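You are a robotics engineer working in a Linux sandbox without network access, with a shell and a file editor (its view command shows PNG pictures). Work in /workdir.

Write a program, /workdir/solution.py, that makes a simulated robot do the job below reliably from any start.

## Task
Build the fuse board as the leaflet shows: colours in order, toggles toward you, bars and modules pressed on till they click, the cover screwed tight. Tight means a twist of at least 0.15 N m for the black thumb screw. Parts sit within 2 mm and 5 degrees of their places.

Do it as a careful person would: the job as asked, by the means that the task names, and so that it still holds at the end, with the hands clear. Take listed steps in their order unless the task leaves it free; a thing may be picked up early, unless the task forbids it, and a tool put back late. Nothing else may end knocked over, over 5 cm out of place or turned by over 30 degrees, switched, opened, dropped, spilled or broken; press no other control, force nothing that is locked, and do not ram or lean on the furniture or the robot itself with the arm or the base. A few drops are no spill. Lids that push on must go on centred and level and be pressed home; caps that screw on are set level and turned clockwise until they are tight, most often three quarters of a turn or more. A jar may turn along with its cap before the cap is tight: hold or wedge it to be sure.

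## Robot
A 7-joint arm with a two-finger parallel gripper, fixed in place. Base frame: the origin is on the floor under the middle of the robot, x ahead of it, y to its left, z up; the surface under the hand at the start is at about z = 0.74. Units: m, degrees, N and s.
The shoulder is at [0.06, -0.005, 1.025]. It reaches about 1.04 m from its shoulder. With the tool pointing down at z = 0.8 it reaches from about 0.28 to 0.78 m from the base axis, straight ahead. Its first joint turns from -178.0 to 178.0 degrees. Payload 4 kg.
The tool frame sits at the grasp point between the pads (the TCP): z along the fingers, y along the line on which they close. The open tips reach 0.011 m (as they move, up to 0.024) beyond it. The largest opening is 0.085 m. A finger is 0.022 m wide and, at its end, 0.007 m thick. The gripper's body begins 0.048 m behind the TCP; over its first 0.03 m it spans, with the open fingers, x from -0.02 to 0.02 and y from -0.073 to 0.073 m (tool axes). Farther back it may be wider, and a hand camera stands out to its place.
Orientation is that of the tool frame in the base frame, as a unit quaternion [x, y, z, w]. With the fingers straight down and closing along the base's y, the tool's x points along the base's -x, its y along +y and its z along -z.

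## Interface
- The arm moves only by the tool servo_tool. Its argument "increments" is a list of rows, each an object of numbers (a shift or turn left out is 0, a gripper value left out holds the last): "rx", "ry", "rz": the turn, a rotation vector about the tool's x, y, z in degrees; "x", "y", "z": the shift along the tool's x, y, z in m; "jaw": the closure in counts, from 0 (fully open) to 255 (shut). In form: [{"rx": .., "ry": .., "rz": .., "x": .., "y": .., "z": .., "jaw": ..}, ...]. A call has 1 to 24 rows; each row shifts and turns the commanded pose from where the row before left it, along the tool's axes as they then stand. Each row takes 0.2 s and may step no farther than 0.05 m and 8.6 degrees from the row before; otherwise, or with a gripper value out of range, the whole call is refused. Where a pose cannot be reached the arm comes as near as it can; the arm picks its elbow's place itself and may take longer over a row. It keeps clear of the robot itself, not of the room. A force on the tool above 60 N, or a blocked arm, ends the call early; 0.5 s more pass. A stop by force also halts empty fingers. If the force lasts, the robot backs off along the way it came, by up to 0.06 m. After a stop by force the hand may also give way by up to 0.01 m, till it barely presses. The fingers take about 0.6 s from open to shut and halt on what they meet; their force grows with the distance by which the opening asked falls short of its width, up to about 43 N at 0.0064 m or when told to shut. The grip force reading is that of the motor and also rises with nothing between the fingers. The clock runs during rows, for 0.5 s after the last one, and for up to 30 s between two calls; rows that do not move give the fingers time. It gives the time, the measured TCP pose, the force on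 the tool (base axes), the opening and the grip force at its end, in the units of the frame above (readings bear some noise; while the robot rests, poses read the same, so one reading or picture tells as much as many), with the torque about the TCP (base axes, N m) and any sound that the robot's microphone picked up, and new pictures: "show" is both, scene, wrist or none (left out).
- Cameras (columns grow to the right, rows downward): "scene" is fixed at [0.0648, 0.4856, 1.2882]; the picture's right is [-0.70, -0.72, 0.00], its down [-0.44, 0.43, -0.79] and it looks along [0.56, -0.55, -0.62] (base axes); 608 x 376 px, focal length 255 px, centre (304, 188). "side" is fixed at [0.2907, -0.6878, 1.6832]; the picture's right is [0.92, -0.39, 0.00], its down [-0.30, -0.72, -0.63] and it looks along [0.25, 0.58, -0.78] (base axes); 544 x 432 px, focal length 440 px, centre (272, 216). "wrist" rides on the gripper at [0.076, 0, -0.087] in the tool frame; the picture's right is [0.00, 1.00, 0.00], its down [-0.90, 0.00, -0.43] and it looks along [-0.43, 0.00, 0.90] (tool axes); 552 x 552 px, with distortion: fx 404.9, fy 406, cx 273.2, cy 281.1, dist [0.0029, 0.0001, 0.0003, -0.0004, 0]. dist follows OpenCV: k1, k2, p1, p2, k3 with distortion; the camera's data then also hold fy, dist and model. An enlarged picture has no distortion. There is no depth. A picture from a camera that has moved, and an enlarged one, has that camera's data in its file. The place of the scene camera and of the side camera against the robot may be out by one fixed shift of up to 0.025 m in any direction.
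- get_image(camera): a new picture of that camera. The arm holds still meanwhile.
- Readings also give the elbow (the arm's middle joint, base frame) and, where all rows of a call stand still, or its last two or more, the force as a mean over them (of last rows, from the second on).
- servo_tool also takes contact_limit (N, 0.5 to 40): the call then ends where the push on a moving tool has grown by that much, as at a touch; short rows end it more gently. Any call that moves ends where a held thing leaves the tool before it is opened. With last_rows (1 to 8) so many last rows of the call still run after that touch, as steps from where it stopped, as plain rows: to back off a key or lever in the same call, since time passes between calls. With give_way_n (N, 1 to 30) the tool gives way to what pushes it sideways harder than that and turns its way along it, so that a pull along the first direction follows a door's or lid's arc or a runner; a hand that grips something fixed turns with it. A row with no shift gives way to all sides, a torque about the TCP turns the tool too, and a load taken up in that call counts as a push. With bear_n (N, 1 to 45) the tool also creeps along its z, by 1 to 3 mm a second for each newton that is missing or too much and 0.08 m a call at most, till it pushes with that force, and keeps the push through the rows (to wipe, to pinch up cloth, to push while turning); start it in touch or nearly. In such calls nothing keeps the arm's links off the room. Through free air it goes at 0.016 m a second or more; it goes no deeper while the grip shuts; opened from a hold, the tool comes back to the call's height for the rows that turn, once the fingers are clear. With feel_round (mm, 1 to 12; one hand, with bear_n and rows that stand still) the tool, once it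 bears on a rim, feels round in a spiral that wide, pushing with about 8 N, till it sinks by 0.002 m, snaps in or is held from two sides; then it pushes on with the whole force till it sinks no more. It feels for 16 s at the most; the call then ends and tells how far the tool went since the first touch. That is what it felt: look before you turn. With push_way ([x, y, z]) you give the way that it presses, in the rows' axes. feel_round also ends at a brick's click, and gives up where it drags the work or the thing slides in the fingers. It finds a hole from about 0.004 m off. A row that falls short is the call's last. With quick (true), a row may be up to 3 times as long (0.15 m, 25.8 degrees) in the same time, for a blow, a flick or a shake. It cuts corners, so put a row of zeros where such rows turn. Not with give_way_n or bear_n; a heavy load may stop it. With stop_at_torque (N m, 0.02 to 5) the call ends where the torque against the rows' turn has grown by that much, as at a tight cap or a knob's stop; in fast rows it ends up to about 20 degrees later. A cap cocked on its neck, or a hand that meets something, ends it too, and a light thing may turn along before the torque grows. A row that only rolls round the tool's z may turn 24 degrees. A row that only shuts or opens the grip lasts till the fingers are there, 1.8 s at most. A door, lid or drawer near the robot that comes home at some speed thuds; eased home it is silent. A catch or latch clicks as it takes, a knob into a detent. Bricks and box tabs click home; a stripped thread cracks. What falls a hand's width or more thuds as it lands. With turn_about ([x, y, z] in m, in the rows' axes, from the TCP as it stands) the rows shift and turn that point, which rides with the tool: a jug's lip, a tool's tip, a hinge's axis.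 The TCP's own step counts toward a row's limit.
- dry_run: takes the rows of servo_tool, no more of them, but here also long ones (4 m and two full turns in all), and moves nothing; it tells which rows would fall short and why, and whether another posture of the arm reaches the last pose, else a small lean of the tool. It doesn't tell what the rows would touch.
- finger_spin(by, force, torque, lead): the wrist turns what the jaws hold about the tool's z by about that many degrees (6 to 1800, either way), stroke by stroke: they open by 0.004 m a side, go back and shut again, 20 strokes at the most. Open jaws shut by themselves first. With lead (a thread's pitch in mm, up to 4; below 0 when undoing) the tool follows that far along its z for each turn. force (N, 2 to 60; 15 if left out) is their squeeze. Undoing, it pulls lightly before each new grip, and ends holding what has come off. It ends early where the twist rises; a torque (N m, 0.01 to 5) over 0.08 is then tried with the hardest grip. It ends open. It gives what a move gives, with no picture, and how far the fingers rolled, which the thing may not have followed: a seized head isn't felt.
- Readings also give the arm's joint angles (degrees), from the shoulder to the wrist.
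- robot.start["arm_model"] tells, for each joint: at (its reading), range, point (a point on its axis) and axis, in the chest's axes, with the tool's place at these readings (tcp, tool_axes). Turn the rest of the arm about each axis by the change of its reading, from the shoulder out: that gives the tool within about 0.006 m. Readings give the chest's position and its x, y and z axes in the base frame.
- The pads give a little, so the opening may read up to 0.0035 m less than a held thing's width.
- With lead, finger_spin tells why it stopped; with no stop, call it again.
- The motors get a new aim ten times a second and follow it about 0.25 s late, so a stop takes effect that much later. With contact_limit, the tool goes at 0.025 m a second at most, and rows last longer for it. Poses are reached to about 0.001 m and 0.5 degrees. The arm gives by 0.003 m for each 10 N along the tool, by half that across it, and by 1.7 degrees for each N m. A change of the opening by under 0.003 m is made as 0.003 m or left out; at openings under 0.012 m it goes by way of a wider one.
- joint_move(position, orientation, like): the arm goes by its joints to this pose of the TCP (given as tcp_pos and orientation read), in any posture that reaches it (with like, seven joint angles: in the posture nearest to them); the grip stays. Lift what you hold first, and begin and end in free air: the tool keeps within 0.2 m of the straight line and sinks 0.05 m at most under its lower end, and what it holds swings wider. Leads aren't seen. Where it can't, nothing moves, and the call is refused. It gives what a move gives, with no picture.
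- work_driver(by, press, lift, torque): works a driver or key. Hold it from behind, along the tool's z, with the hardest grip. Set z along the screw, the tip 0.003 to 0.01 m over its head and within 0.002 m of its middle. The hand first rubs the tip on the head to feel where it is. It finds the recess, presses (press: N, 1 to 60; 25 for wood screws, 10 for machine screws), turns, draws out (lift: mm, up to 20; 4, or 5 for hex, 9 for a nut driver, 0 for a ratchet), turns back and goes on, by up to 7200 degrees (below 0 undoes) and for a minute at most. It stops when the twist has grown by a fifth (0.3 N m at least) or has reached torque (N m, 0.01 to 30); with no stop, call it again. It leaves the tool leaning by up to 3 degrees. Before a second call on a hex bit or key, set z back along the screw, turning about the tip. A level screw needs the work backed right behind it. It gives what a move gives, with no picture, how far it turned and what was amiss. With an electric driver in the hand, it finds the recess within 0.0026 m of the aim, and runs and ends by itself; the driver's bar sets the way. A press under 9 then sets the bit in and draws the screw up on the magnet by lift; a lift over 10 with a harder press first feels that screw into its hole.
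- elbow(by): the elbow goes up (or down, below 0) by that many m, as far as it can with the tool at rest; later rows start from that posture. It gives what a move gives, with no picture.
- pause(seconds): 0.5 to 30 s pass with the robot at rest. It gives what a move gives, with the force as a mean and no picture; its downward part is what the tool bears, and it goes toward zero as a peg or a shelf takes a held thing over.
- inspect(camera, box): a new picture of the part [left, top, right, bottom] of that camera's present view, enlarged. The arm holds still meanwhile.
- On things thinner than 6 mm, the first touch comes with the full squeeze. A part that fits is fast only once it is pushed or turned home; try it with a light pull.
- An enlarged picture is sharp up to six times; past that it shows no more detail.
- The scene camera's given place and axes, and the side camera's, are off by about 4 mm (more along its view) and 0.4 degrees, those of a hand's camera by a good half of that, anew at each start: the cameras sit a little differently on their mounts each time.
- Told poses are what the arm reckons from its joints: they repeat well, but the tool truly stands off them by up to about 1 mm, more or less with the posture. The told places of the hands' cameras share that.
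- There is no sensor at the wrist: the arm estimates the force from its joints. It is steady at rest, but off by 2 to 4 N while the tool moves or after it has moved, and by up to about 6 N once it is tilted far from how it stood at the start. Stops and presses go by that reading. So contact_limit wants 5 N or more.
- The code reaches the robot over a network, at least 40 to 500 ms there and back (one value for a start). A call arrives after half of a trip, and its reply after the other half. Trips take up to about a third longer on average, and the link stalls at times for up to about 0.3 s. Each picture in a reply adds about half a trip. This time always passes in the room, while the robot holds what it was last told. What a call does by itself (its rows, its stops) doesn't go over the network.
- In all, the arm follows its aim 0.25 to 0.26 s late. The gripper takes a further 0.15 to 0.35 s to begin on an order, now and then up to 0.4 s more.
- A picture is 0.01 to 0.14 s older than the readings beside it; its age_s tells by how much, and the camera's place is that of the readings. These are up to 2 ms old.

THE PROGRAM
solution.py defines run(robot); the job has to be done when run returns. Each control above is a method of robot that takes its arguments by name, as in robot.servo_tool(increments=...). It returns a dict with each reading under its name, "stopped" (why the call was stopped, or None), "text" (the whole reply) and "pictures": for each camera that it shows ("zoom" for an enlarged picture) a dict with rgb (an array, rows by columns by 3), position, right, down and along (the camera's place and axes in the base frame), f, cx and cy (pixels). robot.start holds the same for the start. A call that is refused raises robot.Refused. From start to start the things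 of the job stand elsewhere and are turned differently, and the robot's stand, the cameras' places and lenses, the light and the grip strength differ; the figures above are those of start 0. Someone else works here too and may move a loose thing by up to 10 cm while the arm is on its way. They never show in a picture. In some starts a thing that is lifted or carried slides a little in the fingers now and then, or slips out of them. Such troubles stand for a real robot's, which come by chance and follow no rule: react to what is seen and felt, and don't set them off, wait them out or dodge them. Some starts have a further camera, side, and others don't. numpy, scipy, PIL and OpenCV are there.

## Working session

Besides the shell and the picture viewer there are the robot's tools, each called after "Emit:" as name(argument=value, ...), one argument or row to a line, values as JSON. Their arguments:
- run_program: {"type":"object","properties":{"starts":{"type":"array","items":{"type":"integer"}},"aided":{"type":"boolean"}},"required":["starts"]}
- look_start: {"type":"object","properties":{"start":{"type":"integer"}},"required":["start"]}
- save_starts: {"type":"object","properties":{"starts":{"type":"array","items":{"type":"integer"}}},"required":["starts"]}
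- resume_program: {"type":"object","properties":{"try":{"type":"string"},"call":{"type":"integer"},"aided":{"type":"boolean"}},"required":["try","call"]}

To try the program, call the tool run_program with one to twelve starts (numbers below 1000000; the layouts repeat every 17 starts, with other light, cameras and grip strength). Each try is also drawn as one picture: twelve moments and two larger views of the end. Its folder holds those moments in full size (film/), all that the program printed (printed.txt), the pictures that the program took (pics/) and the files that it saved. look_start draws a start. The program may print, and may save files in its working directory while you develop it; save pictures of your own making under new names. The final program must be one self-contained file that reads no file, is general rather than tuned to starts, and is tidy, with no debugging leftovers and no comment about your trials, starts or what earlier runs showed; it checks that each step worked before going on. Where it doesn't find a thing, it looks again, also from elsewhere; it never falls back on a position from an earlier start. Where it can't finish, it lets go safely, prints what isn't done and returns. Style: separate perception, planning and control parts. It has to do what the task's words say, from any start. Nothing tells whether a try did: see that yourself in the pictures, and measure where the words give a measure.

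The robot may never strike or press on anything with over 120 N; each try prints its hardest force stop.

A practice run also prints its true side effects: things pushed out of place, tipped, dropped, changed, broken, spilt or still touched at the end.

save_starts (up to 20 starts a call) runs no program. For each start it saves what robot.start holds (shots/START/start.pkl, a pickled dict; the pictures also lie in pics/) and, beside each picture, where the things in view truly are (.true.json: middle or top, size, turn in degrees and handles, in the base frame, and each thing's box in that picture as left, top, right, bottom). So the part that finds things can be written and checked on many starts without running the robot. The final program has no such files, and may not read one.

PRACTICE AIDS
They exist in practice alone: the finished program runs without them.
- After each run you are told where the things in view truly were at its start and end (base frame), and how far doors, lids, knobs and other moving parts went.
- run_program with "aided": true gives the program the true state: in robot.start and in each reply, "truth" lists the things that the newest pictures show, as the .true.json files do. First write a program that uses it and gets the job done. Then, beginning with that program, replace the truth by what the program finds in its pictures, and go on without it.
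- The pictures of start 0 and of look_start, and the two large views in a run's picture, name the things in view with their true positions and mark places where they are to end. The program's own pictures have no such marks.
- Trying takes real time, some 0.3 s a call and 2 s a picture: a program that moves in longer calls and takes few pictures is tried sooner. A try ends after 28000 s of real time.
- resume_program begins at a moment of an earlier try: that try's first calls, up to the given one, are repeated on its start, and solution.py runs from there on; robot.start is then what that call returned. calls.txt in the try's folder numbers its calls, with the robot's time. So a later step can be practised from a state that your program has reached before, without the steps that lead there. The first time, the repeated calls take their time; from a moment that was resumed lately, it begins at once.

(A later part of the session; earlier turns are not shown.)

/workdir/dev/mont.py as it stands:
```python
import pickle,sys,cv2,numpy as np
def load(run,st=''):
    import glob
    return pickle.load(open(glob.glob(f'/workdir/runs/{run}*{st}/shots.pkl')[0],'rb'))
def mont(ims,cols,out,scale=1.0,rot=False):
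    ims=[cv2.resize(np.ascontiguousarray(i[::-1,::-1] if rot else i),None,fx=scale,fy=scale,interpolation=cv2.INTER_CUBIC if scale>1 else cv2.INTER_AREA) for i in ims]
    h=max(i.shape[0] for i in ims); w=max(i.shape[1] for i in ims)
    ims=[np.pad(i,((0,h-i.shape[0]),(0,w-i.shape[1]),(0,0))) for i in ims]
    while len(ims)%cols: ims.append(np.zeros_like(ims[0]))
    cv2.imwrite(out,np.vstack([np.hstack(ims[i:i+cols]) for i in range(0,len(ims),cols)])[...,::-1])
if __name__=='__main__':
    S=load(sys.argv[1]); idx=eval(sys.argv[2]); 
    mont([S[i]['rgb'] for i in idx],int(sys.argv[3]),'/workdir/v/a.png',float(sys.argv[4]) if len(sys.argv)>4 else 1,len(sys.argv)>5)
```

```bash
cd /workdir && wc -l src/*.py && cat mk.sh && cat src/e_scene.py
```

```text
   304 src/a_geometry.py
   272 src/b_parts.py
   124 src/c_arm.py
   467 src/d_vision.py
   369 src/e_scene.py
   473 src/f_plan.py
   191 src/g_control.py
   623 src/h_job.py
  2823 total
#!/bin/bash
# dev build: mk.sh [extra files]; final build: mk.sh final
cd /workdir
if [ "$1" = final ]; then cat src/*.py > solution.py; else cat src/*.py dev/hooks.py "$@" > solution.py; fi
python -m pyflakes solution.py 2>/dev/null | grep -v -e redefinition -e "imported but unused" | head; python -m py_compile solution.py


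# ======================================================================================
# Perception: the scene, and how things are found in it
# ======================================================================================

SEARCH_AREA = ((0.15, 0.98), (-0.8, 0.76))
ROBOT_RADIUS = 0.25
CONVINCING = 0.62
GRAVE_DOUBT = 3 * MM
WIDE_REACHES = (16, 10, 6, 4, 2.5, 1.5, 0.8, 0.5)
WHOLE_AREA = Table([(x, y) for x in SEARCH_AREA[0] for y in SEARCH_AREA[1]])


def area_grid(step, area=SEARCH_AREA, heights=(TABLE_Z,)):
    return np.stack(np.meshgrid(np.arange(*area[0], step), np.arange(*area[1], step), heights, indexing="ij"), -1)


def mat_map(pictures):
    """Points on the table top, and at which of them the pictures show bare mat."""
    grid = area_grid(0.01)[:, :, 0]
    votes = np.zeros(grid.shape[:2])
    for picture in pictures:
        cells, inside = picture.cells(picture.project(grid)[0])
        inside &= picture.finger_depth.flat[cells] == np.inf
        votes += inside * np.where(picture.shades.flat[cells] == list(SHADES).index("mat"), 1, -1)
    return grid, ndimage.binary_opening(votes > 0, iterations=2)


def colour_gains(pictures):
    """The gains that undo the camera's exposure and colour cast, going by the mat."""
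    mat = np.concatenate([p.small[p.shades == list(SHADES).index("mat")] for p in pictures])
    return MAT_RGB / np.median(mat, 0) if len(mat) > 1000 else np.ones(3)


def pad_kind(opening):
    """The two finger pads as the camera sees them, in the tool frame."""
    tip, face = tip_reach(opening) / MM + 0.4, opening / 2 / MM
    outline = [(s * x - 0.3, tip - z) for s in SIDES for x, z in ((11, 37.5), (11, 3.35), (7.65, 0))]
    solids = [prism(outline, 1, (s * (face + 0.1), s * (face + 6.75)), "steel") for s in SIDES]
    for s in SIDES:
        solids.append(block((10.65, 10.75), (s * (face + 1.65), s * (face + 6.75)), (tip - 37.5, tip - 3.35), "steel"))
        solids[-1].paint = True
    return Kind("pads", Shape(solids, MM))


def camera_correction(picture):
    """Where the camera truly sits against where it is told to, from a picture of the fingers; or None."""
    kind = pad_kind(picture.opening)
    bare = Picture(picture.rgb, picture.frame, picture.focal, picture.centre, picture.tool, None)
    views = [View(bare, [], WHOLE_AREA)]
    slack = np.repeat((3 * MM, 0.004), 3)
    fits = [Fit(kind, picture.frame @ shift_mm(*offset) @ inverse(picture.frame) @ picture.tool, views, slack,
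                picture.frame, (4, 3, 2, 1.2, 0.7, 0.4, 0.4), size_error=0)
            for offset in [(0, 0, 0), *(3 * np.r_[np.eye(3), -np.eye(3)])]]
    best = max(fits, key=lambda fit: fit.support)
    if best.support < 0.45:
        return None
    return inverse(picture.frame) @ picture.tool @ inverse(best.frame) @ picture.frame


def orientations():
    """Turns to try: lying on each face at every heading, and a spread of all others."""
    faces = [np.eye(3), turn(X, 90), turn(X, -90), turn(Y, 90), turn(Y, -90), turn(X, 180)]
    flat = [turn(Z, yaw) @ face for face in faces for yaw in range(0, 360, 12)]
    k = np.arange(700) + 0.5
    inner, outer = np.sqrt(k / 700), np.sqrt(1 - k / 700)
    a, b = 2 * math.pi * k / math.sqrt(2), 2 * math.pi * k / 1.5337512
    spread = Rotation.from_quat(np.c_[inner * np.sin(a), inner * np.cos(a), outer * np.sin(b), outer * np.cos(b)])
    return np.concatenate([flat, spread.as_matrix()])


ORIENTATIONS = orientations()


def marks(kind):
    """What gives a part away: a colour, the size of its patch, and where that lies on the part."""
    if kind in MODULES:
        return [("white", 0.02, kind.shape.middle), (kind.colour, 0.006, (0, -0.01, 0.073))]
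    if kind in BARS:
        return [(kind.colour, 0.012, (0, 0, 0.008))]
    return {BLANK: [("grey", 0.016, kind.shape.middle)], COMB: [("red", 0.012, (0, 0, 0.008))],
            ENTRY: [("black", 0.008, kind.shape.middle)], SCREW: [("black", 0.008, (0, 0, 0.011))]}[kind]


def blobs(views, table, colour, radius, area, count):
    """The places where the views agree on most of a colour that nothing known accounts for."""
    grid = area_grid(0.005, area, TABLE_Z + np.array((8, 16, 24, 34, 46, 60, 76, 90)) * MM).astype(np.float32)
    total, sight = np.zeros((2, *grid.shape[:-1]), np.float32)
    for view in views:
        size = view.picture.size
        news = np.maximum(AGREES[COLOURS.index(colour), view.shades] - view.explained, 0).reshape(size, size)
        reach = 0.35 * radius * view.picture.focal / (view.picture.eye[2] - TABLE_Z)
        news = np.sqrt(cv2.GaussianBlur(news, (0, 0), reach)).ravel()
        cells, seen, _ = view.in_sight(grid)
        total += np.log(news[cells] + 0.1) * seen
        sight += seen
    on_table = table.holds(grid[..., :2]) & (np.hypot(grid[..., 0], grid[..., 1]) > ROBOT_RADIUS)
    merit = np.exp((total - 1.2) / (sight + 0.6)) * on_table
    places = []
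    while len(places) < count and merit.max() > 0.3:
        places.append(grid.reshape(-1, 3)[merit.argmax()].astype(float))
        merit[((grid - places[-1]) ** 2).sum(-1) < (2.2 * radius + 0.005) ** 2] = 0
    return places


def fits_about(kind, place, anchor, views, shift, keep, guesses=()):
    """Fits of a part, turned any way, with its `anchor` near a place. A round one is also tried on either end."""
    def frames(rotations):
        return np.array([pose(place - rotation @ anchor, rotation) for rotation in rotations])

    ends = frames([np.eye(3), turn(X, 180)] if kind.round else [])
    return (search(kind, np.array([*frames(ORIENTATIONS), *guesses]), views, shift, 14, keep=keep)
            + [Fit(kind, frame, views, reaches=WIDE_REACHES[2:]) for frame in ends])


def standing_poses(kind, area, step, yaws, height=TABLE_Z):
    places = area_grid(step, area, (height,)).reshape(-1, 3)
    frames = np.tile(np.eye(4), (len(yaws), len(places), 1, 1))
    for frame, yaw in zip(frames, yaws):
        frame[:, :3, :3], frame[:, :3, 3] = turn(Z, yaw), places - turn(Z, yaw) @ (kind.shape.middle * (1, 1, 0))
    return frames.reshape(-1, 4, 4)


def levelled(frame):
    """The pose of a large thing that stands flat on the mat at about this place."""
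    return pose((*frame[:2, 3], TABLE_Z), turn(Z, heading(frame[:3, 0])))


def around(point, reach):
    return [(value - reach, value + reach) for value in point[:2]]


def best_of(fits):
    return max(fits, key=lambda fit: fit.score, default=None)


def polished(fit, views, slack):
    """Edges that run side by side can trap the fit of a large thing: this hops on while that makes it better."""
    middle = pose(fit.kind.shape.middle)
    hops = [middle @ hop @ inverse(middle)
            for side in SIDES for hop in (shift_mm(x=5 * side), shift_mm(y=5 * side), turned(Z, 1.5 * side))]
    for _ in range(4):
        other = best_of(Fit(fit.kind, fit.frame @ hop, views, slack) for hop in hops)
        if other.score < fit.score + 0.01:
            break
        fit = other
    return fit


def look_alikes(kind):
    """Moves after which a part looks nearly, but not quite, the same."""
    if kind is SCREW:
        return [shift_mm(z=22.5) @ turned(X, 180)]
    if kind in BARS or kind is COMB:
        return [shift_mm(x=side * (PITCH if kind is COMB else BAR_PITCH)) for side in SIDES]
    turns = {ENTRY: [turn(Y, angle) for angle in (90, 180, 270)], BLANK: [turn(X, 180)]}.get(kind, [])
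    turns = [turn(Z, 180)] if kind in MODULES else turns
    return [pose(kind.shape.middle - rotation @ kind.shape.middle, rotation) for rotation in turns]


def plausible(fit, support=0.33):
    return fit is not None and fit.sight > 0.25 and fit.agreement > 0.4 and fit.support > support and fit.marked > 0.3


class Scene:
    """The table and the things on it, as far as they are known."""

    def __init__(self):
        self.table = WHOLE_AREA
        self.case, self.cover, self.comb = Thing(CASE), Thing(COVER), Thing(COMB)
        self.module_tray, self.cover_tray, self.leaflet = Thing(MODULE_TRAY), Thing(COVER_TRAY), Thing(LEAFLET)
        self.large = [self.case, self.module_tray, self.cover_tray, self.cover, self.leaflet]
        self.parts = [self.comb] + [Thing(kind) for kind in MODULES + BARS + [BLANK] * 2 + [ENTRY] * 4 + [SCREW] * 2]
        self.things = self.large + self.parts
        self.strays = []

    def others(self, *left_out):
        return [t for t in self.things if t.frame is not None and t not in left_out]

    def loose(self, *left_out):
        return [t for t in self.parts if t.frame is not None and t.seat is None and t not in left_out]

    def in_case(self, thing):
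        case = self.case.frame
        return case is not None and (abs(carry(inverse(case), thing.middle)[:2]) < (0.14, 0.09)).all()

    def missing(self, things):
        return [t for t in things if t.frame is None and t.seat is None]

    def obstacles(self, *left_out):
        """The boxes of all known things but these, and what is seated in them."""
        return sum((t.boxes for t in self.others(*left_out) + self.strays if not (t.seat and t.seat.base in left_out)),
                   Boxes.none())

    def hidden(self, eye, points, *left_out):
        rays = points - eye
        return self.obstacles(*left_out).crossed(eye, rays, np.ones(len(rays))).any(1)

    def views(self, pictures, *left_out):
        return [View(picture, self.others(*left_out), self.table) for picture in pictures]

    def whole(self, thing, pictures):
        """A thing and what is seated in it as one kind, and the views in which to fit that."""
        parts = [t for t in self.things if t.seat and t.seat.base is thing and t.kind is not SCREW]
        return assembly(thing, *parts), self.views(pictures, thing, *parts)

    def take_stock(self, pictures, area=SEARCH_AREA):
        """Looks for every thing that has no known place: the large ones, those in nests, then the rest."""
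        for thing in self.missing(self.large):
            self._accept(thing, self._find_in_nest(thing, pictures) or self._find_large(thing, pictures, area), 0.25)
        for thing in self.missing(self.parts):
            self._accept(thing, self._find_in_nest(thing, pictures))
        for support, count in ((0.42, 2), (0.33, 4)):
            for thing in self.missing(self.parts):
                if thing.kind not in (SCREW, ENTRY):
                    self._accept(thing, self._find_part(thing, pictures, area, count), support)
            self._find_black_parts(pictures, area, support)

    def review(self, pictures, area):
        """Takes stock afresh of what is missing, in grave doubt, or not shown where it was."""
        doubted = {}
        for thing in self.others():
            if thing.seat is None and sum(picture.shows(thing.middle) for picture in pictures) > 1:
                large, (kind, views) = thing in self.large, self.whole(thing, pictures)
                fit = Fit(kind, thing.frame, views, (STANDING if large else FREE) / 5)
                believed = plausible(fit, 0.25) if large else plausible(fit, 0.4) and thing.doubt < GRAVE_DOUBT
                if fit.sight > 0.8 and not believed:
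                    doubted[thing], thing.frame = thing.frame, None
        self.take_stock(pictures, area)
        for thing in self.missing(doubted):
            if thing in self.large or self.buried(thing, doubted[thing]) < 0.5:
                thing.frame = doubted[thing]

    def hints(self, kind, pictures):
        """The places at which these pictures show something unknown that has the colours of a kind."""
        views = self.views(pictures)
        return [place for colour, radius, _ in marks(kind)
                for place in blobs(views, self.table, colour, radius, SEARCH_AREA, 3)]

    @staticmethod
    def _accept(thing, fit, support=0.33):
        if plausible(fit, support):
            thing.frame, thing.doubt = fit.frame, 2 * MM if fit.support > 0.55 else GRAVE_DOUBT

    def buried(self, thing, frame):
        """The share of a thing at this pose that would lie within others."""
        middle, inner = carry(frame, thing.shape.middle), carry(frame, thing.shape.filling)
        return sum(other.shape.holds(carry(inverse(other.frame), inner)).mean() for other in self.others(thing)
                   if np.linalg.norm(other.middle - middle) < other.shape.radius + thing.shape.radius)

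    def can_rest(self, thing, frame):
        """Whether a thing could lie there: not in the air, in the table or within something else."""
        lowest = carry(frame, thing.shape.hull)[:, 2].min() - TABLE_Z
        borne = lowest < 0.03 or thing.shape.boxes.clearance(frame, self.obstacles(thing))[0] < 6 * MM
        on_table = self.table.holds(carry(frame, thing.shape.middle)[:2])
        return on_table and borne and lowest > -6 * MM and self.buried(thing, frame) < 0.15

    def likeliest(self, thing, fits):
        return next((fit for fit in sorted(fits, key=lambda fit: -fit.score) if self.can_rest(thing, fit.frame)), None)

    def refine(self, thing, pictures):
        """Fits a thing afresh in close pictures of where it was last seen; None if it is not there."""
        kind, views = self.whole(thing, pictures)
        if thing in self.large:
            fits = [Fit(kind, thing.frame, views), Fit(kind, thing.frame, views, reaches=WIDE_REACHES)]
            fit = self.likeliest(thing, [fit for fit in fits if plausible(fit, 0.4)])
            if fit is None or kind is COVER or angle_between(fit.frame[:3, 2], Z) > 1.5:
                return fit
            return Fit(kind, levelled(fit.frame), views, STANDING)
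        fit = Fit(kind, thing.frame, views)
        if not plausible(fit, CONVINCING):
            shift = 0.004 + 0.08 * kind.shape.radius
            others = fits_about(kind, thing.middle, kind.shape.middle, views, shift, 4, [thing.frame])
            fit = self.likeliest(thing, [fit] + others)
        if fit is not None:
            fit = self.likeliest(thing, [fit] + [Fit(kind, fit.frame @ twin, views) for twin in look_alikes(kind)])
        return fit if plausible(fit, 0.42) or (plausible(fit) and fit.agreement > 0.75 and fit.news > 0.55) else None

    def in_hand(self, hold, picture):
        """Fits a held thing, which may have turned between the pads or slid; None if it does not show."""
        kind, views = hold.thing.kind, self.views([picture], hold.thing)
        down = -picture.tool[2, :3]
        pads = picture.tool @ pose(hold.pivot, turn(Y, math.degrees(math.atan2(down[0], down[2]))))
        fit = Fit(kind, picture.tool @ hold.frame, views, IN_HAND, pads)
        if not plausible(fit, 0.56):
            moves = np.array(list(itertools.product(range(-12, 13, 2), range(-12, 21, 2), range(-40, 41, 5))))
            frames = pads @ np.array([shift_mm(x, 0, z) @ turned(Y, angle) for x, z, angle in moves])
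            frames, odds = frames @ inverse(pads) @ picture.tool @ hold.frame, abs(moves) @ (0.03, 0.005, 0.004)
            likeliest = distinct(kind, frames, likeness(kind, frames, views, 96, 1.5 * MM) - odds, 8, 2 * MM)
            others = [(Fit(kind, frames[k], views, IN_HAND, pads), 0.12 + odds[k]) for k in likeliest]
            fit = max([(fit, 0)] + others, key=lambda pair: pair[0].score - pair[1])[0]
        return fit if fit.support > 0.3 and fit.agreement > 0.3 else None

    def locate(self, base, pictures, about, doubt):
        """Fits a thing together with what is seated in it, close to where it is thought to be."""
        (kind, views), doubt = self.whole(base, pictures), max(doubt / MM, 0.8)
        return Fit(kind, base.frame, views, UNMOVED * doubt, about, (2 * doubt, 1.5 * doubt, 0.8, 0.5))

    def touch_up(self, pictures, *left_out):
        """Improves the poses of the other parts that these pictures happen to show well."""
        for thing in self.loose(*left_out):
            if sum(picture.shows(thing.middle) for picture in pictures) > 1:
                fit = Fit(thing.kind, thing.frame, self.views(pictures, thing), FREE / 5)
                if plausible(fit, CONVINCING) and fit.sight > 0.8:
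                    thing.frame = fit.frame

    def nests(self, kind):
        """The poses in which the trays hold things of a kind."""
        if kind in MODULES or kind is BLANK:
            tray = self.module_tray
            nests = BLANK_NESTS if kind is BLANK else WIDE_NESTS if kind.shape is TWO_POLE else BREAKER_NESTS
            spots = [shift_mm(x, y, 9) @ turned(Z, yaw) for x, y, _ in nests for yaw in (0, 180)]
        else:
            tray = self.cover_tray
            spots = {ENTRY: [shift_mm(x, 0, 9) for x in ENTRY_NESTS], COVER: [shift_mm(0, 133, 9)]}.get(kind, [])
        return [] if tray.frame is None else [tray.frame @ spot for spot in spots]

    def is_nested(self, thing):
        return any(gap(thing.frame, nest)[0] < 4 * MM for nest in self.nests(thing.kind))

    def _find_in_nest(self, thing, pictures):
        kind, frames = thing.kind, np.array(self.nests(thing.kind))
        if not len(frames):
            return None
        views = self.views(pictures, thing)
        best = np.argsort(-likeness(kind, frames, views, Aspects.COUNT, 2 * MM))[:2]
        fit = self.likeliest(thing, [Fit(kind, frame, views, NESTED) for frame in frames[best]])
        return fit if plausible(fit, 0.42) and fit.marked > 0.45 and fit.news > 0.15 else None

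    def _find_large(self, thing, pictures, area):
        kind, views = self.whole(thing, pictures)
        yaws = (-100, -90, -80) if kind is LEAFLET else range(0, 360, 15)
        frames = standing_poses(kind, area, 0.04, yaws)
        if kind is not LEAFLET:
            frames = frames[self.table.holds(frames[:, :2, 3], 0.05)]
        fits = search(kind, frames, views, 0.02, 8, standing=True, keep=3)
        if kind is LEAFLET:
            likeliest = distinct(kind, frames, likeness(kind, frames, views, 96, 0.012), 14, 0.03)
            fits += [Fit(kind, frame, views, STANDING, reaches=WIDE_REACHES) for frame in frames[likeliest]]
        half_turn = pose(kind.shape.middle) @ turned(Z, 180) @ pose(-kind.shape.middle)
        if kind is not LEAFLET:
            fits.append(Fit(kind, best_of(fits).frame @ half_turn, views, STANDING))
        slack = FREE if kind is COVER else STANDING
        return polished(Fit(kind, best_of(fits).frame, views, slack), views, slack)

    def _find_part(self, thing, pictures, area, count):
        kind, views = thing.kind, self.views(pictures, thing)
        fits = []
        for colour, radius, anchor in marks(kind):
            for place in blobs(views, self.table, colour, radius, area, count):
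                fits += fits_about(kind, place, anchor, views, radius * 0.6, 3)
        return self.likeliest(thing, [fit for fit in fits if plausible(fit)])

    def _find_black_parts(self, pictures, area, support):
        """Screws and entries look much alike: each dark spot goes to the kind that fits it better."""
        missing = [t for t in self.missing(self.parts) if t.kind in (SCREW, ENTRY)]
        if not missing:
            return
        views, fits = self.views(pictures), []
        for place in blobs(views, self.table, "black", 0.008, area, len(missing) + 2):
            for kind in (SCREW, ENTRY):
                fits += fits_about(kind, place, marks(kind)[0][2], views, 0.005, 2)
        for fit in sorted(fits, key=lambda fit: -fit.score):
            thing = next((t for t in missing if t.kind is fit.kind and t.frame is None), None)
            middle = carry(fit.frame, fit.kind.shape.middle)
            if thing is not None and self.can_rest(thing, fit.frame) and all(
                    np.linalg.norm(t.middle - middle) > 0.016 for t in missing if t.frame is not None):
                self._accept(thing, fit, support)
```

```bash
cd /workdir && cat dev/t_sv.py dev/t_x.py dev/lib.py dev/ed.py
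```

```text
import sys,os
exec(open('/workdir/dev/lib.py').read().replace('/workdir/src/',os.environ.get('SRC','/workdir/src')+'/'))
import json,re
from multiprocessing import Pool
def truth(st):
    t=json.load(open(glob.glob(f'/workdir/shots/{st%17}/pics/*scene.true.json')[0])); return t if isinstance(t,list) else t['things']
def sweep_of(run):
    log=open(f'/workdir/runs/{run}/log.txt').read()
    n=int(re.search(r'== 1 .*? call (\d+)',log)[1]); s=pickle.load(open(f'/workdir/runs/{run}/state{n}.pkl','rb'))
    ns=sorted(int(f.split('/')[-1][:-4]) for f in glob.glob(f'/workdir/runs/{run}/p/*.pkl'))
    P=[]
    for k in ns:
        p=getp(run,k)[0]
        if p.opening<0.06: break
        P.append(Picture(p.rgb,p.frame@s['corr'],p.focal,p.centre,p.tool,p.opening,s['gains']))
    sc=Scene(); grid,bare=mat_map(P[:-1]); sc.table=Table(grid[bare][:,:2]); return sc,P
def errors(st,sc):
    tr=truth(st); out=[]
    b=[np.array(k['centre']) for k in tr if 'breaker' in k['name']]
    if sc.module_tray.frame is not None:
        d=np.linalg.norm(np.mean(b,0)[:2]-sc.module_tray.frame[:2,3])*1000
        if d>2.5: out.append(f'tray{d:.0f}')
    for th in sc.things:
        if th.frame is None: out.append('NO '+th.kind.name); continue
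        c=[k for k in tr if all(w in k['name'] for w in th.kind.name.split()) and th.kind not in (COVER_TRAY,MODULE_TRAY)]
        if c:
            k=min(c,key=lambda k:np.linalg.norm(th.middle-k['centre'])); d=np.linalg.norm(th.middle-k['centre'])*1000
            tl=abs(angle_between(th.frame[:3,2],Z)-k.get('tilt',0))
            rev=th.kind in MODULES and k['tilt']<20 and abs((heading(th.frame[:3,0])-k['yaw']+180)%360-180)>20
            if d>4.5 or tl>10 or rev: out.append(f"{th.kind.name[:9]}:{d:.0f}/{tl:.0f}{'R'*int(rev)}{'?'*(th.doubt>=GRAVE_DOUBT)}")
    return out
def one(run):
    sc,P=sweep_of(run); t=time.process_time(); sc.take_stock(P); t=time.process_time()-t
    st=int(run.split('start')[1]); pickle.dump([x.frame for x in sc.things],open(f'/tmp/sv_{run}.pkl','wb'))
    return f"{run} L{st%17} t{t:.0f} doubt{sum(x.doubt>=GRAVE_DOUBT for x in sc.parts)} "+' '.join(errors(st,sc))
if __name__=='__main__':
    runs=[r[5:] for p in sys.argv[1].split(',') for r in sorted(glob.glob(f'runs/{p}' if 'start' in p else f'runs/{p}_start*'))]
    with Pool(2) as p:
        for r in p.imap(one,runs): print(r,flush=True)
exec(open('/workdir/dev/t_sv.py').read().split("if __name__")[0])
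def fs(f): return f'{ypr(f.frame)[:4]} sc{f.score:.2f} sight{f.sight:.1f} agr{f.agreement:.2f} new{f.news:.2f} sup{f.support:.2f}'
run='025_start99'
sc,P=sweep_of(run); F=pickle.load(open(f'/tmp/sv_{run}.pkl','rb'))
for t,f in zip(sc.large,F): print(t.kind.name,ypr(f))
_s=search
def search(*a,**k):
    r=_s(*a,**k); print(a[0].name,len(a[1])); [print('   ',fs(f)) for f in r]; return r
for t in sc.large:
    f=sc._find_in_nest(t,P) or sc._find_large(t,P,SEARCH_AREA); print('=>',t.kind.name,fs(f)); sc._accept(t,f,0.25)
s,sc2,_,_=getstate(run,sorted(int(f.split('state')[-1][:-4]) for f in glob.glob(f'runs/{run}/state*.pkl'))[1])
sc.cover.frame=None; sc.leaflet.frame=None
print('true',fs(Fit(COVER_TRAY,sc2.cover_tray.frame,sc.views(P,sc.cover_tray),STANDING)))
import sys,glob,time,pickle,os; sys.path.insert(0,'/workdir/dev')
os.environ['OMP_NUM_THREADS']=os.environ['OPENBLAS_NUM_THREADS']='1'
for _f in sorted(glob.glob('/workdir/src/*.py')): exec(compile(open(_f).read(),_f,'exec'))
from mont import load,mont
cv2.setNumThreads(1)
np.set_printoptions(precision=2,suppress=True,linewidth=170)
def told(p):
    U,_,W=np.linalg.svd(np.c_[p['right'],p['down'],p['along']]); return pose(p['position'],U@W)
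def mount(S): return untwist(np.mean([twist(inverse(p['tool'])@told(p)) for p in S if 'tool' in p],0))
def pic(p,M,C=np.eye(4),gains=1.0): return Picture(p['rgb'],told(p)@C,p['f'],(p['cx']-.5,p['cy']-.5),told(p)@inverse(M),p['width'],gains)
def overlay(p,items,sc=1,view=None,im=None):
    im=cv2.resize(p.rgb if im is None else im,None,fx=sc,fy=sc,interpolation=cv2.INTER_CUBIC)
    for k,T in items:
        i,_=visible_edges(k.shape,carry(inverse(T),p.eye)); P=carry(T,k.shape.edge_points[i])
        if view is not None: P=P[view.in_sight(P)[1]]
        for u in (p.project(P)[0]+.5)*sc-.5:
            if abs(u).max()<5000: cv2.circle(im,tuple((u*16).round().astype(int)),12,(255,0,255),-1,cv2.LINE_AA,4)
    return im
def shade_im(p): return cv2.resize(np.array([v[0] for v in SHADES.values()],np.uint8)[p.shades],None,fx=2,fy=2,interpolation=cv2.INTER_NEAREST)
def ypr(T): return np.r_[T[:3,3]*1000,Rotation.from_matrix(T[:3,:3]).as_euler('ZYX',degrees=True)].round(1)
def getp(run,n):
    d=pickle.load(open(glob.glob(f'/workdir/runs/{run}*/p/{n}.pkl')[0],'rb')); p=Picture(cv2.imdecode(d['png'],1),*d['args']); sc=Scene()
    for t,f in zip(sc.things,d['frames']): t.frame=f
    sc.table=Table([(0,0),(0,1),(1,0)]); sc.table.planes=d['table']; p.d=d; return p,sc
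def getstate(run,n):
    s=pickle.load(open(glob.glob(f'/workdir/runs/{run}*/state{n}.pkl')[0],'rb')); sc=Scene(); seats=leaflet_seats(sc.case)
    sc.table=Table([(0,0),(0,1),(1,0)]); sc.table.planes=s['table']
    for t,f,z in zip(sc.things,s['frames'],s['seats']):
        t.frame=f
        if z is not None: t.settle(seats[z],inverse(sc.case.frame)@f)
    arm=Arm(s['start']); R=Router(arm,sc); return s,sc,seats,Planner(R)
def sub(p,a,b,cnt=1):
    s=open(p).read(); assert a in s,(p,a); open(p,'w').write(s.replace(a,b,cnt))
def between(p,a,b,new):
    s=open(p).read(); i=s.index(a); j=s.index(b,i) if b else len(s); open(p,'w').write(s[:i]+new+s[j:])
G,B,A,V,E,F,C,H=['/workdir/src/'+n+'.py' for n in 'a_geometry b_parts c_arm d_vision e_scene f_plan g_control h_job'.split()]
```

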